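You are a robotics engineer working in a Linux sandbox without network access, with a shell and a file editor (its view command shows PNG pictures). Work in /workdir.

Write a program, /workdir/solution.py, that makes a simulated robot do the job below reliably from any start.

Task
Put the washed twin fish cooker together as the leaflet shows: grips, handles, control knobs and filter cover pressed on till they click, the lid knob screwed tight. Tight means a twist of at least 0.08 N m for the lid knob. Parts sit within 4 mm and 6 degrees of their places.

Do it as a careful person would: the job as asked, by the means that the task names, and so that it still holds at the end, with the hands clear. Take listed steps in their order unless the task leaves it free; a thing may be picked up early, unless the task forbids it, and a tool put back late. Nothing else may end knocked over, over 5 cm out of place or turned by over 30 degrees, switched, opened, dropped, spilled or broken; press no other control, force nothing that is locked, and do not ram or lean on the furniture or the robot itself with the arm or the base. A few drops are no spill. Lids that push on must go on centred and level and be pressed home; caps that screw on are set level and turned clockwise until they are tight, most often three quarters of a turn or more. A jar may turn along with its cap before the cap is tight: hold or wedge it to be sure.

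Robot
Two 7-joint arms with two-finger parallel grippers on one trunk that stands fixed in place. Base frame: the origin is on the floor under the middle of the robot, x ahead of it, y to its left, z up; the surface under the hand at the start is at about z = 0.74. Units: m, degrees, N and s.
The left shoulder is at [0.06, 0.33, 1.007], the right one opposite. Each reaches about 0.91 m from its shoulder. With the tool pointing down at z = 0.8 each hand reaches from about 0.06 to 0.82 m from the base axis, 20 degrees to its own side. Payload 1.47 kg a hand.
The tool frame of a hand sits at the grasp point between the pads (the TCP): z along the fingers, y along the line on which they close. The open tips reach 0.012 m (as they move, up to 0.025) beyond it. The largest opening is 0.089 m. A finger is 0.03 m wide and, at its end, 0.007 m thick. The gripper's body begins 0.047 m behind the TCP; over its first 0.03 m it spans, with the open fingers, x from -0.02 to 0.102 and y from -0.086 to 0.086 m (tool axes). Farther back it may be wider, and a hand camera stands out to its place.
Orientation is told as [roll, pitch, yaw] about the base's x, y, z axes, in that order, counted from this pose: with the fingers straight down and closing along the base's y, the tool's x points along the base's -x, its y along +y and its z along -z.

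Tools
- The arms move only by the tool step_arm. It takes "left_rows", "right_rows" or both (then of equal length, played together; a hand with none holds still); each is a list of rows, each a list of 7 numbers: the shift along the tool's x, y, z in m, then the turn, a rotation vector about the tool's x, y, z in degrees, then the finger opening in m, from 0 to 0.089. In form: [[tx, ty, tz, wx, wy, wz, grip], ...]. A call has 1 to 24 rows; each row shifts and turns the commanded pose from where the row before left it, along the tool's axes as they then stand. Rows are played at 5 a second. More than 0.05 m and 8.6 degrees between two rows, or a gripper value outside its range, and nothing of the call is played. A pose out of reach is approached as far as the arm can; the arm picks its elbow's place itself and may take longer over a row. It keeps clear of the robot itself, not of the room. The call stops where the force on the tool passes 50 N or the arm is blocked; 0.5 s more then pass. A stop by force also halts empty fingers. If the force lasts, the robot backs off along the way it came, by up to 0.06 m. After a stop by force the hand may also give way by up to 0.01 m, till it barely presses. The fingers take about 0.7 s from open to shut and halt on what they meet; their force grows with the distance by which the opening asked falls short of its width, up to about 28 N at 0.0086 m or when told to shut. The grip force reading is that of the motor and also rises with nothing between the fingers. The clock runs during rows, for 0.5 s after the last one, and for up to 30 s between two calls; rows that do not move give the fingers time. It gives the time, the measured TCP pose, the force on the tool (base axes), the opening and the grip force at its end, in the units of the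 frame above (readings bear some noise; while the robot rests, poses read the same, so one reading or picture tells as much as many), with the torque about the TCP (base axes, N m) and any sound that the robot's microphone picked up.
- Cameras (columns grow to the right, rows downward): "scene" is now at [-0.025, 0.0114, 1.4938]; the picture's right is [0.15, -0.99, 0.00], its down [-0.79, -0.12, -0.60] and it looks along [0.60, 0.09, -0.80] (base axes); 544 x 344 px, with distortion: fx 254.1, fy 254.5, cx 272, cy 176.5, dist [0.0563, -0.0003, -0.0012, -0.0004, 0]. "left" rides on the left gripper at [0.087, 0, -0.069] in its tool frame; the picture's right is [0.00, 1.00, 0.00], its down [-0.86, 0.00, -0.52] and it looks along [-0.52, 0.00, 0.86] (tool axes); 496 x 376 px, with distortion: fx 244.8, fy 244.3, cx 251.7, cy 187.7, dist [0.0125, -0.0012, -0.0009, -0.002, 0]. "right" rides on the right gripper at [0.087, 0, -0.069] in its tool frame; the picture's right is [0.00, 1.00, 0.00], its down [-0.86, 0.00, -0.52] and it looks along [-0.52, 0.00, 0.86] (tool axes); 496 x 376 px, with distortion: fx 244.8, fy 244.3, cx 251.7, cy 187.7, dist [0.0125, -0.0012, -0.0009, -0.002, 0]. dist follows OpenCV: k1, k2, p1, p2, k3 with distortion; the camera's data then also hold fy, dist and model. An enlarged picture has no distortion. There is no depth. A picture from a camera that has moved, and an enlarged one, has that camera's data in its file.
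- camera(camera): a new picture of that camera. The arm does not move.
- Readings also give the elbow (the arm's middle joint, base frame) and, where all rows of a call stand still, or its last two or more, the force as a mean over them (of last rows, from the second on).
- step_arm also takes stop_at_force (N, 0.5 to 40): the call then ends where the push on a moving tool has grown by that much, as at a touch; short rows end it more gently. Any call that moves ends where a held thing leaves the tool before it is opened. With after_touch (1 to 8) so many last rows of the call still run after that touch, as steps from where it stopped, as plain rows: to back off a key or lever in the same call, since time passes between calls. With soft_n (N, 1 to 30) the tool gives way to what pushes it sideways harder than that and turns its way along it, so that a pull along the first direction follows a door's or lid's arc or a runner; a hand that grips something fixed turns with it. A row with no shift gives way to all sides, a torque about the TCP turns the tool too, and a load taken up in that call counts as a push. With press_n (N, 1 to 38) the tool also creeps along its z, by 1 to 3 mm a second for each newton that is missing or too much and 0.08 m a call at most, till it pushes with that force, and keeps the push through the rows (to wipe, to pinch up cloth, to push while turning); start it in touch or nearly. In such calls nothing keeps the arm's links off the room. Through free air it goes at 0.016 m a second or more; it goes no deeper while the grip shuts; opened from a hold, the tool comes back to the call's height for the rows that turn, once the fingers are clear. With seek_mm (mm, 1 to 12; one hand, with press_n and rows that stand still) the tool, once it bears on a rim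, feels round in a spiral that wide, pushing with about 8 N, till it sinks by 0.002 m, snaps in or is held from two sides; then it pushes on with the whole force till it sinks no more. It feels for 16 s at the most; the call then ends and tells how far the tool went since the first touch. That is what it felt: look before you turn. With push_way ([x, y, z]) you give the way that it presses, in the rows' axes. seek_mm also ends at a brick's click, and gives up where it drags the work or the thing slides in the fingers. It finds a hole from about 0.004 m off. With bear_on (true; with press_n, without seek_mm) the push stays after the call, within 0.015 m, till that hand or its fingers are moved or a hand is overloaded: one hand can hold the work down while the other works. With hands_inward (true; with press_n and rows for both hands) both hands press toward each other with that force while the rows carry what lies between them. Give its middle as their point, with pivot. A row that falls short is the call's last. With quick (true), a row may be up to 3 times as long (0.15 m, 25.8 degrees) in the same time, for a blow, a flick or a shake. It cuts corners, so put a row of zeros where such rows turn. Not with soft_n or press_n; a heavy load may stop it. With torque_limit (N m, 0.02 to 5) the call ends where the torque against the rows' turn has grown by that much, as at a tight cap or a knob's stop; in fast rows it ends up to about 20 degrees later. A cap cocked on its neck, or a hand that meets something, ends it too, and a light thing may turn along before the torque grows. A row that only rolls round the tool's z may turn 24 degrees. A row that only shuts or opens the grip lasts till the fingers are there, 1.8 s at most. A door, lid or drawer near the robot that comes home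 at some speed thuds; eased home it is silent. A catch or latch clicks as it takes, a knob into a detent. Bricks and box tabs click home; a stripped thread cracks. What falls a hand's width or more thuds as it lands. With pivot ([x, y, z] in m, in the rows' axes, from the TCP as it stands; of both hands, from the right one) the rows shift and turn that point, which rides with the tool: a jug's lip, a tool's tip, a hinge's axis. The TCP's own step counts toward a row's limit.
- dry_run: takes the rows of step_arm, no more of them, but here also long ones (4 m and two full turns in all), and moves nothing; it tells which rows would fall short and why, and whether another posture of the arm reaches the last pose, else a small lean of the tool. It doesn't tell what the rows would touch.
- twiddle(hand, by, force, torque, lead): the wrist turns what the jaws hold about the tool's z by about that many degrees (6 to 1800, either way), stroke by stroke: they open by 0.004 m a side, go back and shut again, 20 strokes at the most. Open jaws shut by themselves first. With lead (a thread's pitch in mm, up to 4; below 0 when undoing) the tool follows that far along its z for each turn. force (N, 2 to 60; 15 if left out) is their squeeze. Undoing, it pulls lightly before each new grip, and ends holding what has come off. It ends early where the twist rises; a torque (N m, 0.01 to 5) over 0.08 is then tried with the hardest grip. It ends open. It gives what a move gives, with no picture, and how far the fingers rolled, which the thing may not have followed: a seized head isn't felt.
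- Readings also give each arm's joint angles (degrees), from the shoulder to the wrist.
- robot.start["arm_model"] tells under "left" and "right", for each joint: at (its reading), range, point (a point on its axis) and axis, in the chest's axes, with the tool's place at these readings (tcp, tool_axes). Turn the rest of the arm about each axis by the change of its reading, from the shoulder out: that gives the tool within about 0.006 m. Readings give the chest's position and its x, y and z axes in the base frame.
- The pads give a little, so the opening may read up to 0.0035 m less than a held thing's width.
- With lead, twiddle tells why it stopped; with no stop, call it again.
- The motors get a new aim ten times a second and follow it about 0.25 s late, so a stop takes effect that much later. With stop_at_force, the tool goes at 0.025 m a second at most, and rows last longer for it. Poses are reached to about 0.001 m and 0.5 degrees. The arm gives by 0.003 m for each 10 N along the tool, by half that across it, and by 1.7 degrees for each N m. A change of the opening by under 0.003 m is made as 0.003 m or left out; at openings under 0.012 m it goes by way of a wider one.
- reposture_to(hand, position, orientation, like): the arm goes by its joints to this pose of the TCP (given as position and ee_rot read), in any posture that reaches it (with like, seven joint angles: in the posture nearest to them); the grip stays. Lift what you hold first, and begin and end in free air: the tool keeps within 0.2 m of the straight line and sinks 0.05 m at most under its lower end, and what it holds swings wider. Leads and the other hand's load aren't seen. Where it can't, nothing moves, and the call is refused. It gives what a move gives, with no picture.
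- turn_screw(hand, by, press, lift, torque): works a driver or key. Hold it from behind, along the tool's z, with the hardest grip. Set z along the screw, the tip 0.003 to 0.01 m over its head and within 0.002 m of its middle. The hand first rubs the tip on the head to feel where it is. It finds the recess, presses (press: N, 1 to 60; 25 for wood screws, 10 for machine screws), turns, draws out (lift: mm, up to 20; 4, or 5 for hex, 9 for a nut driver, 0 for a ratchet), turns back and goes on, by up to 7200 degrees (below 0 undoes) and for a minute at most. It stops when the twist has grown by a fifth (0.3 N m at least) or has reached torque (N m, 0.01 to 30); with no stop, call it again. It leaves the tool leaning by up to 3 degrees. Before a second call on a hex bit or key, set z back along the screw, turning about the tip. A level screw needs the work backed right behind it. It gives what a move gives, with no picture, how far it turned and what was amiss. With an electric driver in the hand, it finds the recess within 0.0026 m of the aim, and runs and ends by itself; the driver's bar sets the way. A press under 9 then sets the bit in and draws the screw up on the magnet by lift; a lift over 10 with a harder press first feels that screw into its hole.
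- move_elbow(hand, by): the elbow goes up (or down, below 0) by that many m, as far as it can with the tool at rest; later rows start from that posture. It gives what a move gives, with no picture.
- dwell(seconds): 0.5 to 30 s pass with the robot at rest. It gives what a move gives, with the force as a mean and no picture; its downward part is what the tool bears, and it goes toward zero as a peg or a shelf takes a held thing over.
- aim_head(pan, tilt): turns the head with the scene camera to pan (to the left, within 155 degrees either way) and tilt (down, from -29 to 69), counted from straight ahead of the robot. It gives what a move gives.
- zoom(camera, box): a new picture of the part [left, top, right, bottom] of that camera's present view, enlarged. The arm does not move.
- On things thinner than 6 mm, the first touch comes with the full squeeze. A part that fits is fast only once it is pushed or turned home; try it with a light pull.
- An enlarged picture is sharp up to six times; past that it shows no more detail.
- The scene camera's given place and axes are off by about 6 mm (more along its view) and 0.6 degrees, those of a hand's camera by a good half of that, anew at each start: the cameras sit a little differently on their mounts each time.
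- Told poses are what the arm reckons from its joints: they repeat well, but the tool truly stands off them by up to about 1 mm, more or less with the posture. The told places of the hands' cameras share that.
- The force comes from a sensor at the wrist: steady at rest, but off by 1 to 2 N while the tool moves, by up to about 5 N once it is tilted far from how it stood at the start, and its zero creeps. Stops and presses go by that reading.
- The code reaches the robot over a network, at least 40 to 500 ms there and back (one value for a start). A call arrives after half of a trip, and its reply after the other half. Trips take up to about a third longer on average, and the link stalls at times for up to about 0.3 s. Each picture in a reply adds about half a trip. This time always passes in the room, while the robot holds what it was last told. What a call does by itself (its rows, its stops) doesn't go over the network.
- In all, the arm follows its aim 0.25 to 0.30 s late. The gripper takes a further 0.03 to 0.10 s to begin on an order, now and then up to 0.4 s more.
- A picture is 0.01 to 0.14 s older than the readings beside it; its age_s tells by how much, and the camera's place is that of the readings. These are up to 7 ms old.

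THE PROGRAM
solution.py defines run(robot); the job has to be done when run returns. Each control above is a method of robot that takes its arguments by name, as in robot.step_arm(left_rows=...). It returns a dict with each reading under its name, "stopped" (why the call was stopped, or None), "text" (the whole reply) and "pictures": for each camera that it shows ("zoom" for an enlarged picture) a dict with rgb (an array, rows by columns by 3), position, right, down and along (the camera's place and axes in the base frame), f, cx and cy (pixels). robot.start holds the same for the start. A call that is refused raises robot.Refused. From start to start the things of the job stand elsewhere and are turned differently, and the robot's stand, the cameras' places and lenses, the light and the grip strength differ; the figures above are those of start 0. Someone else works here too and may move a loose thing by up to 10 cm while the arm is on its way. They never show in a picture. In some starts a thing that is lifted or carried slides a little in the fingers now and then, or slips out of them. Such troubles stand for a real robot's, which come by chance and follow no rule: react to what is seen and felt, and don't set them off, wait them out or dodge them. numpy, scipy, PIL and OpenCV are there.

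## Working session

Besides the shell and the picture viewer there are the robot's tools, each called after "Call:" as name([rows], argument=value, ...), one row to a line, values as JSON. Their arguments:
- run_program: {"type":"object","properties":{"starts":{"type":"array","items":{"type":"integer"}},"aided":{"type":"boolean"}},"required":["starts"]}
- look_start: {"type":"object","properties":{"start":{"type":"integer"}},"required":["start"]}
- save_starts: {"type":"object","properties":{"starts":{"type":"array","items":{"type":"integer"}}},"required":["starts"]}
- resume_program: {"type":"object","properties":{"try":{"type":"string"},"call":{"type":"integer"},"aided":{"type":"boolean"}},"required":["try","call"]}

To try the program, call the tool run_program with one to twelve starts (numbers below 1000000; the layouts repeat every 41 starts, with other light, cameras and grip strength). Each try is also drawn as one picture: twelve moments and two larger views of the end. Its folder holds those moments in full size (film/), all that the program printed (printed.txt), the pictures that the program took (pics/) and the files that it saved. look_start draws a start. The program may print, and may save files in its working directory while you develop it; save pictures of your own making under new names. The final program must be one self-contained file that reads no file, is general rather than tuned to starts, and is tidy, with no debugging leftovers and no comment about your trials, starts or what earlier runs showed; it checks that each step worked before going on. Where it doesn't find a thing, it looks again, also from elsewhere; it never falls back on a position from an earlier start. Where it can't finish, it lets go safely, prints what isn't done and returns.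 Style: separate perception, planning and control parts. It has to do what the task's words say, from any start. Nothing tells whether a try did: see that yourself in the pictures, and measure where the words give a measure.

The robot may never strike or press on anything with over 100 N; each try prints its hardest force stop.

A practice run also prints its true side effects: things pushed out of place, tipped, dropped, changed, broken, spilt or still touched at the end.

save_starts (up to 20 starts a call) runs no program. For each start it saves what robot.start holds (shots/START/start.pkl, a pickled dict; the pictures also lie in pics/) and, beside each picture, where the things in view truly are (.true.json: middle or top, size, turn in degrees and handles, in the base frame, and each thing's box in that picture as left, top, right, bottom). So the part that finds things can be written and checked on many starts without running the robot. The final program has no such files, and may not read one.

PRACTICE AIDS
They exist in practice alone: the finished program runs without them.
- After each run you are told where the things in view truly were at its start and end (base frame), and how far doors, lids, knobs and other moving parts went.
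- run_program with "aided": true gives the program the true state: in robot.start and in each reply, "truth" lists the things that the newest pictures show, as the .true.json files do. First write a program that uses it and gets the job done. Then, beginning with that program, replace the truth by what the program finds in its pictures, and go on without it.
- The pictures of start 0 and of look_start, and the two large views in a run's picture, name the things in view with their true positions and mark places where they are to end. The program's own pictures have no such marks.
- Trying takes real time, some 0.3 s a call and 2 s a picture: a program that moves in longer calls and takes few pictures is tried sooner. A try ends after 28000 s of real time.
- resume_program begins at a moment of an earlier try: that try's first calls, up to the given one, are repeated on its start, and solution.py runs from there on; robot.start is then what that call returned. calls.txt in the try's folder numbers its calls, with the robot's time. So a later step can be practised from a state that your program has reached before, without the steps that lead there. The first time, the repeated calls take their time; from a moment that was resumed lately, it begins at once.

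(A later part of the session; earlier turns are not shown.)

```bash
cd /workdir && cat src/e_search.py && cat src/d_vision.py | head -150
```

```text
class Chart:
    """Views laid onto level planes over a patch of the room and averaged, for matching outlines seen from above."""

    def __init__(self, views, low, high, cell):
        self.views, self.low, self.cell = views, np.array(low, float), cell
        self.shape = tuple(fft.next_fast_len(int(n)) for n in (np.array(high) - low) / cell)
        self.features = [self._features(view) for view in views]
        self.spectra = {}

    def _features(self, view):
        """For each pixel the doubled heading of its edge and its colour classes, times its weight, and the weight."""
        cell = self.cell * view.f / (view.eye[2] - MAT_TOP)
        image = cv2.GaussianBlur(view.smooth, (0, 0), max(0.3 * cell - 0.5, 0.1))
        slopes = np.stack([cv2.Sobel(image, -1, *order) for order in ((1, 0), (0, 1))], -1) / 8
        energy = (slopes ** 2).sum(-1)
        level = unit(view.gradient(np.indices(view.size).T[:, :, None], slopes)[..., :2]) @ (1, 1j)
        edges = (level ** 2 * energy).mean(2) / (energy.mean(2) + max(0.7, 4 * np.median(energy)))
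        weight = np.zeros(view.size[::-1], np.float32)
        weight[3:-3, 3:-3] = 1
        for boxes, place in view.blockers:
            for pixels, depths in zip(*view.project(apply(place, corners(boxes)))):
                if depths.min() > 0.01:
                    cv2.fillConvexPoly(weight, cv2.convexHull(pixels.astype(np.int32)), 0)
        rays = unit(np.dstack([np.indices(view.size).T - view.centre, np.full_like(weight, view.f)]))
        weight = cv2.erode(weight, np.ones((7, 7))) * np.maximum(-rays @ view.pose[2, :3], 0) ** 3
        layers = np.dstack([2.5 * edges.real, 2.5 * edges.imag, colour_classes(view.rgb, view.white), np.ones_like(weight)])
        return cv2.GaussianBlur((layers * weight[..., None]).astype(np.float32), (0, 0), 0.8 * cell)

    def level(self, z):
        """The mean features on the plane at that height: edges first, then the colour classes."""
        total = 0
        for view, features in zip(self.views, self.features):
            to_room = np.array([[0, self.cell, self.low[0]], [self.cell, 0, self.low[1]], [0, 0, z]])
            to_room[:, 2] -= view.eye
            warp = view.pinhole @ view.pose[:3, :3].T @ to_room
            total = total + cv2.warpPerspective(features, warp, self.shape[::-1], flags=cv2.INTER_LINEAR | cv2.WARP_INVERSE_MAP)
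        mean = total[..., :-1] / (total[..., -1:] + 0.1)
        return [mean[..., 0] + 1j * mean[..., 1], *mean[..., 2:].transpose(2, 0, 1)]

    def matches(self, kind, rest, floor):
        """The poses of a kind of thing that lies in a given way at a given height, the likeliest first."""
        points, weights, layers = template(kind.shape, rest)
        heights = MAT_TOP + np.round((points[:, 2] + floor - MAT_TOP) / (8 * MM)) * 8 * MM
        radius = np.linalg.norm(points[:, :2], axis=1).max()
        span = kind.yaws or (0, kind.period if abs(rest[2, 2]) > 0.99 else 360)
        yaws = np.arange(*span, min(np.degrees(1.7 * self.cell / radius), 12))
        best, best_yaw = np.full(self.shape, -np.inf), np.zeros(self.shape)
        for yaw in yaws:
            spin = np.exp(1j * np.radians(yaw))
            cells = points[:, :2] @ (1, 1j) * spin / self.cell
            cells = np.round([cells.real, cells.imag]).astype(int) % np.array(self.shape)[:, None]
            spectrum = 0
            for z, layer in set(zip(heights, layers)):
                chosen = (heights == z) & (layers == layer)
                stamp = np.zeros(self.shape, np.complex64)
                np.add.at(stamp, tuple(cells[:, chosen]), weights[chosen] * (1 if layer else spin ** 2))
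                if (z, layer) not in self.spectra:
                    self.spectra[z, layer] = fft.fft2(self.level(z)[layer])
                spectrum = spectrum + self.spectra[z, layer] * fft.fft2(stamp).conj()
            score = fft.ifft2(spectrum).real
            best_yaw[score > best], best = yaw, np.maximum(best, score)
        peaks = np.argwhere(best == cv2.dilate(best, np.ones((7, 7))))
        peaks = peaks[np.argsort(-best[tuple(peaks.T)])[:60]]
        return [flat(*(self.low + peak * self.cell), floor, best_yaw[tuple(peak)]) @ rest for peak in peaks]


def resting(kind, angle):
    """The pose of a thing that lies turned about its x axis, with its lowest point at height 0."""
    rotation = turn((1, 0, 0), angle)
    return pose(-UP * (corners(kind.shape.boxes) @ rotation[2]).min(), rotation)


def template(shape, rest):
    """The edge points and spots that show from above, their weights and their layers in a chart."""
    points, weights = [], []
    for eye in itertools.product((-0.08, 0.08), (-0.08, 0.08), (0.6,)):
        rows, local = showing_edges(shape, apply(inverse(rest), eye))[:2]
        points.append(apply(rest, local))
        weights.append(-((rows[:, 3:6] @ rest[:2, :3].T @ (1, 1j)) ** 2))
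    points, weights = np.vstack(points), np.concatenate(weights)
    bands = np.round(points[:, 2] / 0.015).astype(int)
    keep = np.bincount(bands - bands.min(), np.abs(weights))[bands - bands.min()] > 0.015 * np.abs(weights).sum()
    points, weights = points[keep], weights[keep] / np.abs(weights[keep]).sum()
    spots = np.full(len(shape.spots), 0.5 / max(len(shape.spots), 1))
    return (np.vstack([points, apply(rest, shape.spots)]), np.r_[weights, spots],
            np.r_[np.zeros(len(points), int), 1 + shape.colours])


def best_views(thing, views, count):
    """The views that show the thing largest, one for each place of a camera."""
    def size(view):
        return view.shows(thing.corners).mean() * view.f / np.linalg.norm(thing.middle - view.eye)
    chosen = []
    for view in sorted(views, key=size, reverse=True):
        if len(chosen) < count and size(view) > 0 and all(np.linalg.norm(view.eye - v.eye) > 0.01 for v in chosen):
            chosen.append(view)
    return chosen


def turn_to_pointer(knob, views, things):
    """Turns a knob's pose to the line on its top."""
    angles = np.arange(0, 360, 2)
    sines, cosines = np.sin(np.radians(angles)), np.cos(np.radians(angles))
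    local = np.array([np.c_[r * sines, -r * cosines, np.full(len(angles), 17.2)] for r in range(5, 12)])
    points, total = apply(knob.pose, local * MM), np.zeros(len(angles))
    for view in views:
        colours = view.sample(view.smooth, view.project(points)[0])
        sides = [np.roll(colours, steps, 1) - colours for steps in (-11, 11)]
        ridge = np.sqrt(np.maximum(sides[0] * sides[1], 0)).mean(2)
        shown = view.shows(points.reshape(-1, 3), [thing for thing in things if thing is not knob])
        total += np.median(ridge * shown.reshape(ridge.shape), 0)
    total = sum(np.roll(total, steps) for steps in range(-3, 4))
    line = Thing(POINTER, knob.pose @ flat(0, 0, 0, angles[total.argmax()]))
    fit({line: doubt(1, 0.1, 0.1, 12)}, views, [], (1.5, 1, 1, 0.7))
    knob.pose = knob.pose @ flat(0, 0, 0, yaw_of(inverse(knob.pose) @ line.pose))


class Scene:
    """What is known about the room: the parts, and the fixtures that are to be left alone."""

    LIKELY, SURE = 0.3, 0.45

    def __init__(self):
        self.parts, self.fixtures = [], []

    def all(self, kind):
        return [thing for thing in self.parts + self.fixtures if thing.kind is kind]

    def on_table(self, points, margin=0.0):
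        table = self.all(TABLE)[0]
        return (np.abs(apply(inverse(table.pose), points)[..., :2]) < table.boxes[0, 1, :2] - margin).all(-1)

    def mat_depths(self, points):
        """How far inside the rim of a mat the points lie. Off the mats that is negative."""
        depths = [(mat.boxes[0, 1, :2] - np.abs(apply(inverse(mat.pose), points)[..., :2])).min(-1)
                  for mat in self.all(WIDE_MAT) + self.all(NARROW_MAT)]
        return np.max(depths + [np.full(points.shape[:-1], -1.0)], 0)

    def vacant(self, thing):
        """Whether a thing that seems to be seen is over the table, and not where another is known to be."""
        if thing.kind is TABLE:
            return True
        peers = self.all(thing.kind) if thing.kind.fixed else self.parts
        bodies = [(other.hull if other.kind is thing.kind else other.boxes, other.pose) for other in peers + self.all(LEAFLET)]
        core = (*thing.middle[:2], thing.corners[:, 2].min()) + np.outer((2 * MM, 7 * MM), UP)
        return self.on_table(thing.middle) and not (bodies and Space(bodies).distance(core).min() < 0)

    def score(self, thing, support, views):
        """How well a thing matches the views. None can reach into the table."""
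        possible = thing.kind.fixed or ramp(thing.corners[:, 2].min(), TABLE_TOP - 0.012, TABLE_TOP - 0.005)
        return possible * support * (0.3 + 0.7 * colour_match(thing, views, self.parts))

    def sight(self, kind, chart, views):
        """The best match for a kind of thing that isn't known yet, and its score."""
        best, size = (None, 0.0), np.ptp(kind.shape.boxes[..., :2])
        for angle, floor in itertools.product(kind.rests, kind.floors):
            guesses = (Thing(kind, place) for place in chart.matches(kind, resting(kind, angle), floor))
            for thing in itertools.islice(filter(self.vacant, guesses), 4 if size > 0.1 else 8):
                close = best_views(thing, views, 4)
                if kind.fixed:
                    support = fit({thing: doubt(15, 0.3, 0.05, 3)}, close, self.parts, (14, 12, 9, 6, 4, 3))
                else:
                    support = fit({thing: doubt(6, 6, np.degrees(0.008 / size), 8)}, close, self.parts, (8, *WIDE[:-1]))
                score = self.score(thing, support[thing], close)
                if score > best[1] and self.vacant(thing):
                    best = thing, score
        return best

    def find(self, kinds, views, low, high, cell):
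        """Looks in the views for those things of the kinds that aren't known yet."""
        chart = Chart([view for view in views if view.whole], low, high, cell)
        for kind in kinds:
            for _ in range(kind.count - len(self.all(kind))):
                thing, score = self.sight(kind, chart, views)
                if score > (0.1 if kind.fixed else self.LIKELY):
                    (self.fixtures if kind.fixed else self.parts).append(thing)

    def lies(self, thing):
        """The ways in which a thing may lie where it is, on a mat, off it or on its rim: (pose, doubt, handicap)."""
        def grounded(place, floor):
            return raised(place, floor - apply(place, corners(thing.boxes))[..., 2].min())

        level, middle = thing.kind.at_rest(thing.pose), thing.middle
        points = apply(level, corners(thing.boxes).reshape(-1, 3))
        depths = self.mat_depths(points[points[:, 2] < points[:, 2].min() + 4 * MM])
        result = [(grounded(level, MAT_TOP), doubt(4, 0.2, 0.1, 6), 0.3 * (depths.max() < -5 * MM)),
                  (grounded(level, TABLE_TOP), doubt(4, 0.2, 0.1, 6), 0.3 * (depths.max() > 5 * MM))]
        if depths.max() > -5 * MM and self.mat_depths(middle) < 5 * MM:
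            inward = self.mat_depths(middle + MM * np.eye(3)) - self.mat_depths(middle)
            lean = min(np.degrees(np.arctan2(MAT_TOP - TABLE_TOP, -depths.min())), 30)
            result += [(grounded(place, TABLE_TOP), doubt(4, 0.7, 0.4 * lean, 6), 0.06)
                       for place in (thing.pose, about(middle, turn(np.cross(inward, UP), lean)) @ level)]
        return result

    def measure(self, thing, views, reaches=WIDE):
        """Refines the pose of a loose thing. Returns how well it matches the views."""
        free = doubt(4, 3, np.degrees(0.005 / np.ptp(thing.boxes[..., :2])), 6)
        fit({thing: free}, views, self.parts, reaches)
        guesses = [(place, its_doubt, reaches, handicap) for place, its_doubt, handicap in self.lies(thing)]
        fit_best(thing, guesses + [(thing.pose, free, NARROW, 0.35)], views, self.parts)
        sliding = doubt(3, 0.1, 0.1, 2)
        guesses = [(place, sliding, NARROW, 0.02) for place in beside(thing.pose)]
        share = fit_best(thing, guesses + [(thing.pose, sliding, NARROW, 0)], views, self.parts)
        if thing.kind.pointer and thing.pose[2, 2] > 0.5:
            turn_to_pointer(thing, views, self.parts)
            share = fit({thing: doubt(1, 0.2, 0.1, 0.1)}, views, self.parts, NARROW)[thing]
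        return self.score(thing, share, views)

    def calibrate(self, views):
        """Fits the cameras of the views, which are known to see their fingers right, along with the parts."""
        for reaches in (WIDE, NARROW):
            doubts = {view.camera: doubt_at_pads(view.camera.pose, np.eye(4), WIDEST, (0.4, 0.4, 0.4), (0.4, 0.4, 0.4))
                      for view in views}
            for part in self.parts:
                self.measure(part, best_views(part, views, 4), reaches)
                if alike(part.pose, part.kind.at_rest(part.pose), MM, 0.5):
                    doubts[part] = doubt(4, 0.3, 0.1, 3)
            fit(doubts, views, self.parts, reaches)

    def refind(self, thing, views, radius):
        """Measures a thing, and looks around it in case that it has been moved. Returns how well it matches."""
        score, everything = self.measure(thing, views), self.parts
        riders = [part for part in self.parts if part.borne_by([thing])]
        size = np.ptp(thing.boxes[..., :2])
        chart = Chart([view for view in views if view.whole], thing.middle[:2] - radius - size,
                      thing.middle[:2] + radius + size, 3 * MM if size + radius > 0.2 else 2 * MM)
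        self.parts = [part for part in everything if part not in riders]
        rival, rival_score = self.sight(merged(thing, riders) if len(riders) > 1 else thing.kind, chart, views)
        self.parts = everything
        if rival_score > max(score + 0.1, self.LIKELY):
            thing.pose = rival.pose
            score = self.measure(thing, views)
        return score

    def gauge(self, thing, views):
        """Refines the pose of the cooker or of a part in it, which may have been pushed. Returns its share found."""
        height = (thing.base.pose @ thing.seat)[2, 3] if thing.base else TABLE_TOP
        place, play = flat(*thing.pose[:2, 3], height, yaw_of(thing.pose)), (0.1, 0.03)
        guesses = [(guess, doubt(4, *play, 2), WIDE, 0.08) for guess in (place, *beside(place))]
        return fit_best(thing, guesses + [(place, doubt(1, *play, 0.4), NARROW, 0)], views, self.parts)

    def gauge_load(self, hand, views):
        """Checks whether what a hand holds has slid or turned between the pads. Returns its share found."""
        load = hand.load
        firm = doubt_at_pads(load.pose, hand.pose, hand.width, (0.1, 0.1, 0.1), (0.1, 0.1, 0.1))
        loose = doubt_at_pads(load.pose, hand.pose, hand.width, (3, 0.5, 3), (1, 5, 1))
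        return fit_best(load, [(load.pose, firm, NARROW, 0), (load.pose, loose, WIDE, 0.2), (load.pose, loose, VAST, 0.25)],
                        views, self.parts)


# ======================================================================================
# Perception: finding the things in pictures and measuring their poses
# ======================================================================================


def camera_pose(picture):
    axes = Rotation.from_matrix(np.array([picture["right"], picture["down"], picture["along"]]).T)
    return pose(picture["position"], axes.as_matrix())


class Camera:
    """A camera whose pose on its carrier starts as told and is then calibrated."""

    def __init__(self, picture, carrier):
        self.pose = inverse(carrier) @ camera_pose(picture)
        self.f = picture["f"]
        self.size = np.array(picture["rgb"].shape[1::-1])
        self.centre = np.array([picture["cx"], picture["cy"]])

    def box_around(self, points, carrier):
        """The part of the picture to enlarge for these points; None if that would gain little."""
        local = apply(inverse(carrier @ self.pose), points)
        pixels = self.centre + self.f * local[:, :2] / np.maximum(local[:, 2:], 1e-3)
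        low, high = pixels.min(0), pixels.max(0)
        share = max(((high - low + 40) / self.size).max(), 0.25)
        if share > 0.8:
            return None
        corner = np.clip((low + high - share * self.size) / 2, 0, (1 - share) * self.size)
        return np.r_[corner, corner + share * self.size].round().astype(int).tolist()


class View:
    """A picture as a pinhole camera, with the (boxes, pose) of what was in its way."""

    def __init__(self, picture, camera, carrier, blockers=()):
        self.camera, self.carrier, self.blockers = camera, carrier, list(blockers)
        rgb = np.ascontiguousarray(picture["rgb"])
        self.f = picture["f"]
        self.centre = np.array([picture["cx"], picture["cy"]]) - 0.5
        self.size = np.array(rgb.shape[1::-1])
        self.pinhole = np.array([[self.f, 0, self.centre[0]], [0, self.f, self.centre[1]], [0, 0, 1]])
        self.whole = "dist" in picture
        if self.whole:
            lens = self.pinhole.copy()
            lens[1, 1] = picture.get("fy", self.f)
            maps = cv2.initUndistortRectifyMap(lens, np.array(picture["dist"], float), None, self.pinhole,
                                               rgb.shape[1::-1], cv2.CV_32FC1)
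            rgb = cv2.remap(rgb, *maps, cv2.INTER_CUBIC, borderMode=cv2.BORDER_REPLICATE)
        self.rgb = rgb
        self.smooth = cv2.GaussianBlur(np.sqrt(rgb.astype(np.float32) + 8) * 16, (0, 0), 0.8)
        self.white = np.percentile(rgb.mean(2), 85)
        self.place()

    def place(self, error=np.zeros(6)):
        self.pose = nudged(self.carrier @ self.camera.pose, error)
        self.eye = self.pose[:3, 3]

    def in_carrier(self):
        """The same view in its carrier's frame, with nothing in its way."""
        view = copy.copy(self)
        view.carrier, view.blockers = np.eye(4), []
        view.place()
        return view

    def project(self, points):
        """Pixels and depths of points."""
        local = (np.asarray(points) - self.eye) @ self.pose[:3, :3]
        depth = np.maximum(local[..., 2:], 1e-3)
        return self.centre + self.f * local[..., :2] / depth, depth[..., 0]

    def inside(self, pixels, margin=3):
        return ((pixels >= margin) & (pixels <= self.size - 1 - margin)).all(-1)

    def shows(self, points, others=()):
        """Which points are in the picture and behind nothing."""
        pixels, depths = self.project(points)
        result = self.inside(pixels) & (depths > 0.02)
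        for boxes, place in self.blockers + [(thing.boxes, thing.pose) for thing in others]:
            back = inverse(place)
            result[result] = ~hidden(apply(back, points[result]), apply(back, self.eye), boxes)
        return result

    def sample(self, image, pixels):
        pixels = pixels.astype(np.float32)
        return cv2.remap(image, pixels[..., 0], pixels[..., 1], cv2.INTER_LINEAR, borderMode=cv2.BORDER_REPLICATE)

    def gradient(self, pixels, normals):
        """How a shift in the room moves a point at unit depth along a direction of the picture."""
        slant = -((pixels - self.centre) * normals).sum(-1, keepdims=True)
        return np.concatenate([self.f * normals, slant], -1) @ self.pose[:3, :3].T


def hidden(points, eye, boxes, shrink=0.0):
    """Which points lie behind one of the boxes."""
    if not len(points):
        return np.zeros(0, bool)
    low, high = np.minimum(points.min(0), eye), np.maximum(points.max(0), eye)
    boxes = boxes[((boxes[:, 1] > low) & (boxes[:, 0] < high)).all(1)]
    inset = np.minimum(shrink, 0.4 * (boxes[:, 1] - boxes[:, 0]))
    slope = 1 / ((eye - points) + 1e-12)[:, None]
    a = (boxes[:, 0] + inset - points[:, None]) * slope
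    b = (boxes[:, 1] - inset - points[:, None]) * slope
    enter, leave = np.minimum(a, b).max(2), np.maximum(a, b).min(2)
    return ((enter < leave) & (leave > 0) & (enter < 1)).any(1)


def ramp(values, zero, one):
    return np.clip((values - zero) / (one - zero), 0, 1)


def colour_classes(rgb, white):
    """How well colours fit each of the named ones, from 0 to 1."""
    rgb = rgb.astype(np.float32) + 10
    light = rgb.mean(-1) / (white + 10)
    green, blue = rgb[..., 1] / rgb[..., 0], rgb[..., 2] / rgb[..., 0]
    plain = ramp(rgb.min(-1) / rgb.max(-1), 0.55, 0.75)
    return np.stack([ramp(light, 0.65, 0.45) * ramp(green, 0.5, 0.7),
                     ramp(light, 0.25, 0.4) * plain,
                     ramp(light, 0.65, 0.9) * plain,
                     ramp(green, 0.62, 0.48) * ramp(blue / green, 0.6, 0.75),
                     ramp(blue, 0.45, 0.32) * ramp(blue / green, 0.75, 0.6),
                     ramp(blue, 1.2, 1.45),
                     ramp(blue, 0.78, 0.68) * ramp(green, 0.6, 0.7)], -1).astype(np.float32)


def showing_edges(shape, eye):
    """The edge points that show from an eye in the shape's frame: rows, places, outward directions, shades."""
    to_eye = unit(eye - shape.rows[:, :3])
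    along, a, b = ((shape.rows[:, i:i + 3] * to_eye).sum(1) for i in (3, 6, 9))
    shown = ((a > 0) != (b > 0)) | ((shape.rows[:, 14] > 0) & (np.minimum(a, b) > 0.15))
    shown &= np.abs(along) < 0.97
    rows, inner = shape.rows[shown], (np.minimum(a, b) > 0)[shown, None]
    face_a, face_b = rows[:, 6:9], rows[:, 9:12]
    across = unit(np.cross(rows[:, 3:6], to_eye[shown]))
    across *= np.sign(dot(across, face_a + np.where(inner, -face_b, face_b)))
    points = rows[:, :3] + rows[:, 12:13] * np.where(inner, unit(face_a + face_b), across)
    shades = np.where((inner & (dot(face_a, face_b) < 0.9))[:, 0], 0, rows[:, 13])
    unrounded = rows[:, :3] + 1.42 * rows[:, 12:13] * unit(face_a + face_b)
    keep = ~hidden(unrounded + 0.4 * MM * across, eye, shape.boxes, 0.3 * MM)
    return rows[keep], points[keep], across[keep], shades[keep]


class Edges:
    """The edge points of a thing that a view should show."""

    def __init__(self, thing, view, others):
        self.thing, self.view, place = thing, view, thing.pose
        rows, points, across, shades = showing_edges(thing.kind.shape, apply(inverse(place), view.eye))
```

```bash
cd /workdir && cat src/d_vision.py | tail -n +151; cat src/c_parts.py
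```

```text
        keep = view.shows(apply(place, points), [other for other in others if other is not thing])
        self.local, self.along, self.across, self.shades = points[keep], rows[keep, 3:6], across[keep], shades[keep]

    def measure(self, reach):
        """Looks across each point for the picture's edge, within the reach.

        Returns the points, their gradients, the edges' offsets and how much each is to be trusted.
        """
        view, place = self.view, self.thing.pose
        points = apply(place, self.local)
        pixels, depths = view.project(points)
        along, outward = (view.project(apply(place, self.local + 1e-4 * way))[0] - pixels
                          for way in (self.along, self.across))
        along = unit(along)
        normals = along[:, ::-1] * (1, -1)
        normals *= np.sign(dot(normals, outward))
        scale = view.f / depths
        reaches = np.clip(reach * scale, 1.6, 40)[:, None]
        steps = np.arange(-np.ceil(reaches.max()) - 2, np.ceil(reaches.max()) + 3)
        line = pixels[:, None] + steps[:, None] * normals[:, None]
        colours = np.array([view.sample(view.smooth, line + k * along[:, None]) for k in (-1.5, 0, 1.5)])
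        before, on, after = colours - colours.mean(3, keepdims=True) * (self.shades == SHINY)[:, None, None]
        profile = (before + on + after) / 3
        slope, askew = (profile[:, 2:] - profile[:, :-2]) / 2, (after - before)[:, 1:-1] / 3
        strength = np.sqrt((slope ** 2).mean(2))
        straight = ramp(np.sqrt((askew ** 2).mean(2)) / (strength + 1e-3), 0.8, 0.35)[:, 1:-1]
        strength *= np.where(slope.mean(2) * self.shades[:, None] < -0.3 * strength, 0.2, 1.0)
        left, middle, right, steps = strength[:, :-2], strength[:, 1:-1], strength[:, 2:], steps[2:-2]
        near = steps / reaches
        merit = np.sqrt(middle) * np.exp(-0.7 * near ** 2) * straight
        merit *= (middle >= left) & (middle > right) & (np.abs(near) <= 1)
        best = (np.arange(len(merit)), merit.argmax(1))
        bend = np.minimum(left[best] - 2 * middle[best] + right[best], -1e-6)
        offsets = steps[best[1]] + np.clip((left[best] - right[best]) / (2 * bend), -0.5, 0.5)
        trust = (merit[best] > 0) * straight[best] * ramp(middle[best], 0.8, 3.5)
        trust *= ramp((offsets / reaches[:, 0]) ** 2, 1, 0) ** 2
        noise = 3 * np.hypot(0.5, 0.3 * MM * scale)
        return points, view.gradient(pixels, normals) / (depths * noise)[:, None], offsets / noise, trust


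def doubt(across, up, tilt, spin):
    """How far a pose may be off: sideways and up in mm, in tilt and spin in degrees. As an information matrix."""
    return np.diag(np.r_[np.array([across, across, up]) * MM, np.radians([tilt, tilt, spin])] ** -2.0)


def doubt_at_pads(place, tool, width, shifts, turns):
    """The doubt of a pose, given in mm and degrees along the tool's axes for the point between the pads."""
    pads = apply(tool, (0, 0, tip_reach(width) - 0.008)) - place[:3, 3]
    to_tool = block_diag(tool[:3, :3].T, tool[:3, :3].T)
    to_tool[:3, 3:] = tool[:3, :3].T @ np.cross(np.eye(3), pads).T
    return to_tool.T @ np.diag(np.r_[np.array(shifts) * MM, np.radians(turns)] ** -2.0) @ to_tool


VAST, WIDE, NARROW = (12, 10, 8, 6, 4, 3, 2, 1.5, 1), (6, 5, 4, 3, 2, 1.5, 1, 1), (2.5, 2, 1.5, 1, 1)


def fit(doubts, views, things, reaches):
    """Moves the keys of doubts till the edges of the things meet those in the views.

    A key is a camera, or a thing that moves with what is fixed to it. Returns the share of each thing's edges that was found.
    """
    columns = {item: np.arange(6 * i, 6 * i + 6) for i, item in enumerate([*doubts, *views])}
    prior = block_diag(*doubts.values(), *[doubt(0.5, 0.5, 0.07, 0.07)] * len(views))
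    starts, state = {item: item.pose for item in doubts}, np.zeros(len(prior))
    movers = [item for item in doubts if isinstance(item, Thing)]
    for number, reach in enumerate(reaches):
        if number % 3 == 0:
            sights = [(bearer, Edges(rider, view, things)) for rider in dict.fromkeys([*movers, *things])
                      if (bearer := rider.borne_by(movers, True)) for view in views]
            sights = [(thing, edges) for thing, edges in sights if len(edges.local) > 3]
        matrix, vector, found = prior.copy(), -prior @ state, {thing: [np.zeros(4)] for thing in movers}
        for thing, edges in sights:
            view = edges.view
            points, gradients, offsets, trust = edges.measure(reach * MM)
            by_view = -np.c_[gradients, np.cross(points - view.eye, gradients)]
            blocks = {thing: np.c_[gradients, np.cross(points - thing.pose[:3, 3], gradients)], view: by_view}
            if view.camera in doubts:
                blocks[view.camera] = (by_view.reshape(-1, 3) @ view.carrier[:3, :3]).reshape(-1, 6)
            jacobian, index = np.hstack(list(blocks.values())), np.concatenate([columns[item] for item in blocks])
            matrix[np.ix_(index, index)] += jacobian.T @ (jacobian * trust[:, None])
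            vector[index] += jacobian.T @ (offsets * trust)
            found[thing].append(trust)
        state += np.linalg.solve(matrix, vector)
        for item in doubts:
            item.pose = nudged(starts[item], state[columns[item]])
        for view in views:
            view.place(state[columns[view]])
    for view in views:
        view.place()
    return {thing: np.concatenate(trusts).mean() for thing, trusts in found.items()}


def fit_best(thing, guesses, views, things):
    """Fits a thing from each guess (pose, doubt, reaches, handicap) and keeps the best. Returns its share found."""
    results = []
    for thing.pose, its_doubt, reaches, handicap in guesses:
        share = fit({thing: its_doubt}, views, things, reaches)[thing]
        results.append((share * (1 - handicap), share, thing.pose))
    _, share, thing.pose = max(results, key=lambda result: result[0])
    return share


def beside(place):
    """Poses a little to each side, from which a fit can get past a like edge next to the right one."""
    return [place @ pose((*shift, 0)) for shift in circle(4 * MM, count=4)]


def calibrate_on_fingers(camera, views):
    """Finds where a hand's camera sits from the open fingers in its views."""
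    fingers, views = Thing(FINGERS, np.eye(4)), [view.in_carrier() for view in views]
    doubts = {fingers: doubt(0.01, 0.01, 0.01, 0.01), camera: doubt(4, 4, 0.3, 0.3)}
    told, results = camera.pose, []
    for shift in (0, -5, 5):
        camera.pose = shifted(told, (shift * MM, 0, 0))
        for view in views:
            view.place()
        results.append((fit(doubts, views, [], VAST)[fingers], camera.pose))
    camera.pose = max(results, key=lambda result: result[0])[1]


def colour_match(thing, views, things):
    """How well the thing's spots show their colours, from 0 to 1."""
    shape, matches = thing.kind.shape, [np.full(1, 0.5)]
    if not len(shape.spots):
        return 1.0
    points = apply(thing.pose, shape.spots)
    for view in views:
        classes = colour_classes(view.sample(view.rgb, view.project(points)[0][None])[0], view.white)
        shown = view.shows(points, [other for other in things if other is not thing])
        matches.append(classes[shown, shape.colours[shown]])
    return np.concatenate(matches).mean()


TABLE_TOP, MAT_TOP = 0.740, 0.748
ROUND = 1e-6


def housing_shape():
    s = Shape(3)
    outer, inner = centred(240.0, 200.0, 12.0), centred(230, 190, 7)
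    s.prism(outer, 16, 125, 2.0, SHINY, foot=False)
    s.walls(outer, inner, 16, 125)
    s.prism(centred(244.5, 204.5, 14.0), 6.2, 17.1, 4.0, shade=1)
    s.solid(-120, 120, -100, 100, 0, 14)
    s.block(-59.2, 59.2, 99, 155.1, 8, 94.5, 1, shade=1)
    s.tint(DARK, (-20, 0, 20), (120, 140), 94)
    for side in (-1, 1):
        s.post(side * 40.0, 132.2, 8.1, 94.5, 110, foot=False)
        s.paint(circle(1.8, side * 40.0, 132.2, 6), 115.4, 0)
        s.block(*sorted((side * 119, side * 150.7)), -59.1, 19.5, 82.1, 89.8, 0.7, crease=True)
        for y in (-45.7, 4.8):
            s.post(side * 140.8, y, 7.1, 89.8, 103.2, 0.5, foot=False, crease=True)
    holder, hollow = rectangle(119.2, 161.9, 44.1, 95.9, 4), rectangle(123.3, 159.5, 46.8, 93.6, 1.5)
    s.prism(holder, 61.4, 80.4, 1.2, shade=1)
    s.prism(hollow[::-1], 64, 80.4, 0.5, foot=False, crease=True)
    s.walls(holder, hollow, 61.4, 80.4)
    s.solid(120, 162, 44, 96, 62, 64)
    return s


def pot_shape():
    s = Shape(4)
    flange, wall, inner = centred(245.4, 205.5), centred(225, 183.5, 7), centred(217, 177, 5)
    s.prism(flange, 98, 100)
    s.prism(inner[::-1], 0, 100, 0.5, foot=False, crease=True)
    s.walls(flange, inner, 98, 100)
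    s.walls(wall, inner, 0, 98)
    s.solid(-109, 109, -89, 89, 0, 3)
    s.tint(DARK, (-60, 0, 60), (-40, 40), 3)
    return s


def heater_shape():
    s = Shape(3)
    s.block(-64.6, 64.6, 64.6, 112, 82.4, 128.2, 1.5, shade=1)
    s.solid(-64.6, 64.6, 64.6, 112, 63, 82.4)
    s.tint(DARK, (-58, -12, 12, 58), (72, 104), 128)
    for side in (-1, 1):
        s.post(side * 38, 88.2, 6, 128.2, 138, 0.8, foot=False, crease=True)
        for angle in range(-30, 211, 30):
            s.paint(rectangle(17, 22.2, -1.2, 1.2) @ turn(UP, angle)[:2, :2].T + (side * 38, 88.2), 128.2, -1)
        bends = [(21, 72, 108.5), (21, 32.4, 108.5), (21, 32.4, 10.2), (21, 2.7, 10.2), (82, 2.7, 10.2),
                 (82, -109, 10.2), (28, -109, 10.2), (28, -37, 10.2), (0, -37, 10.2)]
        s.tube(np.array(bends) * (side, 1, 1), 7.4, 10, 1)
        s.solid(side * 82 - 2, side * 82 + 2, -60, -50, 0, 8)
    return s


def pointer_shape():
    s = Shape(0.7)
    s.paint(rectangle(-1, 1, -13, -3), 17, 1)
    return s


def knob_shape(colour):
    s = Shape(2)
    s.post(0, 0, 30, 0, 10.8, 0.5)
    s.post(0, 0, 29, 10.8, 17, 2, foot=False, crease=True)
    s.spacing = 1
    s.paint(rectangle(-1, 1, -13, -3), 17, 1)
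    s.tint(colour, (-7, 7), (-5, 0, 5), 14)
    return s


def guard_shape():
    s = Shape(3)
    s.prism(centred(199.6, 139.4), 0, 3.0, 0.5)
    s.prism(centred(190.0, 129.8)[::-1], 0, 3.0, foot=False)
    s.solid(-100, 100, -70, 70, 0, 1)
    s.block(-2.0, 2.0, -30.0, 30.0, 3, 60.0, 1, foot=False)
    s.spacing = 26
    for slat in range(-8, 9):
        s.paint(centred(6.3, 129.8, 0, slat * 11.05), 2.0, 0)
    return s


def basket_shape():
    s = Shape(3)
    rim, inner = centred(90.3, 130.1, 4), centred(86.3, 126.1, 1)
    s.prism(rim, 56, 59, 0.5)
    s.prism(inner[::-1], 56, 59, 0.5)
    s.walls(rim, inner, 0, 59)
    s.solid(-44, 44, -64, 64, 0, 2)
    s.block(-11.4, 11.4, -101.6, -63.6, 80, 83.4, 0.3)
    s.block(-11.4, 11.4, -66.6, -63.6, 59, 80, 0.3, foot=False)
    s.block(-3.9, 3.9, -94.7, -80.7, 83.4, 93.8, 1, foot=False, crease=True)
    return s


def lid_shape():
    s = Shape(3)
    half = [(35.7, -102.7), (35.7, -69.7), (70.3, -69.7), (70.3, -102.7), (122.7, -102.7), (122.7, 102.7),
            (33.5, 102.7), (33.5, 65.7)]
    s.prism(np.vstack([half, np.array(half)[::-1] * (-1, 1)]), 6.7, 10.5, 0.5)
    s.solid(-122.7, 122.7, -69.7, 65.7, 6.7, 10.5)
    s.solid(-35.7, 35.7, -102.7, -69.7, 6.7, 10.5)
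    s.solid(-100, 100, -60, 60, 0, 6.7)
    for side in (-1, 1):
        s.solid(*sorted((side * 70.3, side * 122.7)), -102.7, -69.7, 6.7, 10.5)
        s.solid(*sorted((side * 33.5, side * 122.7)), 65.7, 102.7, 6.7, 10.5)
        frame = [(33, 25), (12.3, 25), (12.3, 22), (30, 22), (30, -22), (12.3, -22), (12.3, -25), (33, -25)]
        s.prism(np.array(frame) * side + (0, 22), 10.5, 28.9, 0.3, shade=1)
        s.solid(*sorted((side * 30, side * 33)), -3, 47, 10.5, 28.9)
        for y in (-3, 44):
            s.solid(*sorted((side * 12.3, side * 33)), y, y + 3, 10.5, 28.9)
    for slot in range(6):
        s.paint(centred(3.9, 31.8, 0, (slot - 2.5) * 8.4, 22), 10.5, 1)
    s.post(0, -41.8, 5.8, 10.5, 21.7, 0.8, foot=False, crease=True)
    s.tint(GREY, (-90, -55, 55, 90), (-50, 0, 50), 10)
    return s


def cup_shape():
    s = Shape(2)
    outer, inner = centred(32.7, 42.5, 4), centred(27, 36.7, 1.5)
    s.prism(outer, 0, 40, 1.2)
    s.prism(inner[::-1], 0, 40, 1, foot=False)
    s.solid(-16, 16, -21, 21, 0, 39)
    s.tint(ORANGE, (-10, 0, 10), (-15, 0, 15), 32)
    return s


def grip_shape():
    s = Shape(2)
    s.block(-11.5, 11.5, -41.7, 41.7, 0, 14, 0.3, shade=1)
    s.block(-11.5, 11.5, -41.7, 41.7, 14, 23.4, 3, shade=1, foot=False)
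    s.tint(DARK, (-5, 5), (-34, -17, 0, 17, 34), 18)
    return s


def handle_shape():
    s = Shape(2)
    s.block(-11.7, 11.7, 30.6, 60.2, 0, 17.7, 1.2, shade=1)
    s.block(-10.8, 10.8, -59, 30.6, 1.2, 16.4, 3)
    s.tint(DARK, (-5, 5), (38, 45, 52), 14)
    s.tint(RED, (-4, 4), (-50, -33, -15, 2, 20), 13)
    return s


def filter_shape(colour):
    s = Shape(2)
    s.block(-28.4, 28.4, -20.3, 20.3, 0, 8.8, 0.8, shade=1 if colour == DARK else 0)
    s.tint(colour, (-22, -8, 8, 22), (-14, 0, 14), 8)
    return s


def cover_shape():
    s = Shape(2)
    s.block(-36.8, 36.8, -28.8, 28.8, 0, 12, 1, shade=1)
    for slot in range(7):
        s.paint(centred(4.3, 38.3, 0, (slot - 3) * 8.7), 12, -1)
    s.tint(DARK, (-28, -10, 10, 28), (-24, 24), 11)
    return s


def lid_knob_shape():
    s = Shape(1.5)
    s.post(0, 0, 33.4, 15.2, 28.2, 2, shade=1)
    s.post(0, 0, 17.5, 0, 15.2, 0.5, shade=1)
    s.prism(circle(2.8, count=12)[::-1], 0, 5, shade=-1, crease=True)
    s.tint(DARK, (-9, 0, 9), (-9, 0, 9), 21.5)
    return s


def fingers_shape():
    """The wide open fingers in the tool's frame."""
    s = Shape(1.5)
    for side in (-1, 1):
        s.block(-14.7, 14.7, *sorted((side * 44.5, side * 52.2)), -23, 11.4, shade=1, foot=False)
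        s.solid(-16, 16, *sorted((side * 47, side * 58)), -30, -4)
    return s


def slab_shape(width, depth, thickness, colour):
    s = Shape(8)
    s.prism(centred(width, depth), 0, thickness, foot=False)
    s.solid(-width / 2, width / 2, -depth / 2, depth / 2, 0, thickness)
    xs, ys = np.linspace(12 - width / 2, width / 2 - 12, 12), np.linspace(12 - depth / 2, depth / 2 - 12, 12)
    s.tint(colour, xs, ys[[0, -1]], thickness)
    s.tint(colour, xs[[0, -1]], ys, thickness)
    return s


def block_shape(*boxes):
    s = Shape(8)
    for box in boxes:
        s.solid(*box)
    return s


@dataclass(frozen=True)
class Pinch:
    """Two opposite faces for the pads, in mm. At yaw 0 they face along the thing's y.

    A slanted pinch holds a heavy thing by its flange, with the outer fingertip as a prop under it.
    """
    centre: tuple
    yaw: float
    width: float
    length: float
    height: float
    slant: float = 0.0


def round_pinches(z, diameter, height):
    return [Pinch((0, 0, z), yaw, diameter, 4, height) for yaw in range(0, 180, 30)]


def box_pinches(z, width, depth, height):
    return [Pinch((0, 0, z), 0, depth, min(width, 30), height), Pinch((0, 0, z), 90, width, min(depth, 30), height)]


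@dataclass(eq=False)
class Kind:
    """A sort of thing. The period is the turn after which it is the same again.

    The rests are the turns about its x axis in which it may lie, the yaws a range that it is known to face in.
    """
    name: str
    shape: Shape
    period: float
    pinches: list = ()
    count: int = 1
    rests: tuple = (0,)
    floors: tuple = (MAT_TOP, TABLE_TOP)
    yaws: tuple = ()
    pointer: bool = False
    fixed: bool = False

    def at_rest(self, place):
        """The pose turned into the nearest attitude in which the thing can lie on a level surface."""
        up, angles = place[2, :3], np.radians(self.rests)[:, None]
        ups = np.vstack([np.cos(angles) * UP + np.sin(angles) * unit(up * (1, 1, 0)), np.eye(3), -np.eye(3)])
        return stood(place, ups[(ups @ up).argmax()])


TABLE = Kind("table", slab_shape(800, 1500, 30, WOOD), 180, floors=(TABLE_TOP - 30 * MM,), yaws=(-8, 8), fixed=True)
WIDE_MAT = Kind("wide mat", slab_shape(370, 450, 8, LIGHT), 180, count=2, floors=(TABLE_TOP,), yaws=(-15, 15), fixed=True)
NARROW_MAT = Kind("narrow mat", slab_shape(109, 439, 8, BLUE), 180, floors=(TABLE_TOP,), yaws=(-15, 15), fixed=True)
LEAFLET = Kind("leaflet", slab_shape(420, 297, 2, LIGHT), 360, rests=(60,), floors=(TABLE_TOP,), yaws=(-130, -50), fixed=True)
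WALL = Kind("wall", block_shape((-1500, 1500, -1000, -750, -710, 1500), (400, 650, -1000, 1500, -710, 1500)), 360)
UNSEEN = Kind("unseen things", block_shape((-400, 400, -750, 750, 30, 210), (220, 400, -750, 750, 210, 300)), 360)
FINGERS = Kind("fingers", fingers_shape(), 360)
POINTER = Kind("pointer", pointer_shape(), 360)
STAND = Kind("heater stand", block_shape((-68, 68, 61, 115, 0, 64)), 360)
HOUSING = Kind("housing", housing_shape(), 360, floors=(TABLE_TOP,))
POT = Kind("pot", pot_shape(), 180, [Pinch((0, side * 87.3, 81.4), 0, 14, 30, 14, -25 * side) for side in (-1, 1)])
HEATER = Kind("heater", heater_shape(), 360, [Pinch((0, 88, 113), 0, 48, 30, 30)])
LID = Kind("lid", lid_shape(), 360, [Pinch((0, 22, 20), 90, 66, 30, 18)])
GUARD = Kind("guard", guard_shape(), 180, [Pinch((0, 0, 47), 90, 4, 30, 24)])
BASKET = Kind("basket", basket_shape(), 360, [Pinch((0, -61, 73), 90, 24, 30, 20)], 2)
HANDLE = Kind("handle", handle_shape(), 360,
              [Pinch((0, 45, 9), 90, 24, 30, 18), Pinch((0, 8, 9), 90, 22, 30, 16), Pinch((0, -30, 9), 90, 22, 30, 16)], 2)
GRIP = Kind("side grip", grip_shape(), 180, box_pinches(12, 24, 84, 24), 2)
COVER = Kind("filter cover", cover_shape(), 180, box_pinches(6, 74, 58, 12))
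CUP = Kind("drip cup", cup_shape(), 180, box_pinches(31, 33, 43, 18))
GREASE_FILTER = Kind("grease filter", filter_shape(LIGHT), 180, box_pinches(4.5, 57, 41, 9))
CHARCOAL_FILTER = Kind("charcoal filter", filter_shape(DARK), 180, box_pinches(4.5, 57, 41, 9))
RED_KNOB = Kind("red knob", knob_shape(RED), 360, round_pinches(8.5, 30, 17), pointer=True)
WHITE_KNOB = Kind("white knob", knob_shape(LIGHT), 360, round_pinches(8.5, 30, 17), pointer=True)
LID_KNOB = Kind("lid knob", lid_knob_shape(), ROUND, round_pinches(21.5, 34, 13) + round_pinches(7.5, 18, 15),
                rests=(0, 180, 62))
PARTS = [HOUSING, POT, HEATER, LID, GUARD, BASKET, HANDLE, COVER, GRIP, CUP, CHARCOAL_FILTER, GREASE_FILTER,
         RED_KNOB, WHITE_KNOB, LID_KNOB]

BULKY, FLOATING = (POT, HEATER, GUARD, BASKET, LID), (POT, GUARD, BASKET, LID)
RESTS, CLICKS, SCREWS = "rests", "clicks", "screws"


@dataclass(frozen=True)
class Step:
    """One part and its seat in the frame of its base, in mm.

    At entry over the seat it meets pins or a rim. Where the fingers can't follow, it is let go at drop over the seat.
    """
    part: Kind
    base: Kind
    seat: tuple
    entry: float
    joint: str = RESTS
    which: int = 0
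    drop: float = 0.0

    @property
    def hover(self):
        return (self.entry - self.drop + 10) * MM


STEPS = [
    Step(CUP, HOUSING, (141.5, 70, 64), 16),
    Step(GRIP, HOUSING, (-140, -20, 90), 13, CLICKS),
    Step(GRIP, HOUSING, (140, -20, 90), 13, CLICKS),
    Step(POT, HOUSING, (0, 0, 28), 30),
    Step(HEATER, HOUSING, (0, 44, 32), 20),
    Step(RED_KNOB, HEATER, (-38, 88, 128), 10, CLICKS),
    Step(WHITE_KNOB, HEATER, (38, 88, 128), 10, CLICKS),
    Step(GUARD, HOUSING, (0, -5, 46), 5),
    Step(BASKET, HOUSING, (-53, -9, 49), 5),
    Step(BASKET, HOUSING, (53, -9, 49), 5),
    Step(HANDLE, BASKET, (0, -133, 83), 11, CLICKS, 0),
    Step(HANDLE, BASKET, (0, -133, 83), 11, CLICKS, 1),
    Step(LID, HOUSING, (0, 0, 121), 7),
    Step(GREASE_FILTER, LID, (0, 22, 10.6), 18.3, drop=15.4),
    Step(CHARCOAL_FILTER, LID, (0, 22, 19.6), 9.3, drop=6.4),
    Step(LID_KNOB, LID, (0, -42, 11), 11, SCREWS),
    Step(COVER, LID, (0, 22, 22), 7, CLICKS),
]

DOWN = pose(rotation=np.diag([-1.0, 1.0, -1.0]))
WIDEST = 0.089


def tip_reach(opening):
    """How far the fingertips stand beyond the TCP."""
    return np.interp(opening / MM, (0, 15, 30, 45, 60, 75, 89), (24.4, 25.3, 25.2, 23.7, 21.5, 17.4, 12.6)) * MM


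def gripper_boxes(opening):
    """The gripper in the tool's frame. The first two boxes are the pads."""
    tip, half = tip_reach(opening) / MM, opening / 2 / MM
    pairs = [(15, half, half + 7.5, tip - 40, tip), (9, half + 7, half + 12, tip - 40, tip - 8),
             (14, half, half + 22, tip - 62, tip - 33), (9, 40, 58 + 0.63 * half, -92, -42)]
    boxes = [(-x, x, *sorted((side * y0, side * y1)), z0, z1) for x, y0, y1, z0, z1 in pairs for side in (-1, 1)]
    boxes += [(-24, 24, -52, 52, -150, -47), (-53, -24, -20, 20, -122, -82), (24, 72, -8, 8, -125, -75),
              (68, 104, -15, 15, -98, -55), (-48, 48, -48, 48, -260, -150)]
    return np.reshape(boxes, (-1, 3, 2)).transpose(0, 2, 1) * MM


class Thing:
    """One thing in the room. It moves along with its base, which is another thing, a hand or None.

    Its seat is where it belongs in the frame of its base, once it has been mounted.
    """

    def __init__(self, kind, place):
        self.kind, self.base, self.offset = kind, None, place
        self.seat, self.failed = None, []

    @property
    def pose(self):
        return self.offset if self.base is None else self.base.pose @ self.offset

    @pose.setter
    def pose(self, place):
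        self.offset = place if self.base is None else inverse(self.base.pose) @ place

    @property
    def boxes(self):
        return self.kind.shape.boxes

    @property
    def hull(self):
        """One box round all of its boxes."""
        return np.array([[self.boxes[:, 0].min(0), self.boxes[:, 1].max(0)]])

    @property
    def corners(self):
        return apply(self.pose, corners(self.boxes).reshape(-1, 3))

    @property
    def middle(self):
        points = self.corners
        return (points.min(0) + points.max(0)) / 2

    @property
    def stack(self):
        """The things that bear this one, from the lowest on, and itself."""
        return (self.base.stack if isinstance(self.base, Thing) else []) + [self]

    def attach(self, base):
        place, self.base = self.pose, base
        self.pose = place

    @contextlib.contextmanager
    def supposed_at(self, place):
        base, offset = self.base, self.offset
        self.base, self.offset = None, place
        try:
            yield
        finally:
            self.base, self.offset = base, offset

    def borne_by(self, things, firmly=False):
        """The first of the things that is this one or bears it, if any. A floating part isn't borne firmly."""
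        if self in things:
            return self
        if isinstance(self.base, Thing) and not (firmly and self.kind in FLOATING):
            return self.base.borne_by(things, firmly)
        return None

    def failures(self, grasp):
        """A cost for being like the grasps that have failed on it."""
        return sum(3 * (gap(grasp.hold, hold)[1] < 25) for hold in self.failed)


def merged(thing, riders):
    """One kind for a thing together with what is mounted on it."""
    shape = Shape(0)
    for rider in riders:
        part, place = rider.kind.shape, inverse(thing.pose) @ rider.pose
        ways = (part.rows[:, 3:12].reshape(-1, 3) @ place[:3, :3].T).reshape(-1, 9)
        shape.rows = np.vstack([shape.rows, np.c_[apply(place, part.rows[:, :3]), ways, part.rows[:, 12:]]])
        shape.boxes = np.vstack([shape.boxes, np.sort(apply(place, part.boxes), 1)])
    return Kind(thing.kind.name, shape, 360, floors=thing.kind.floors)
```

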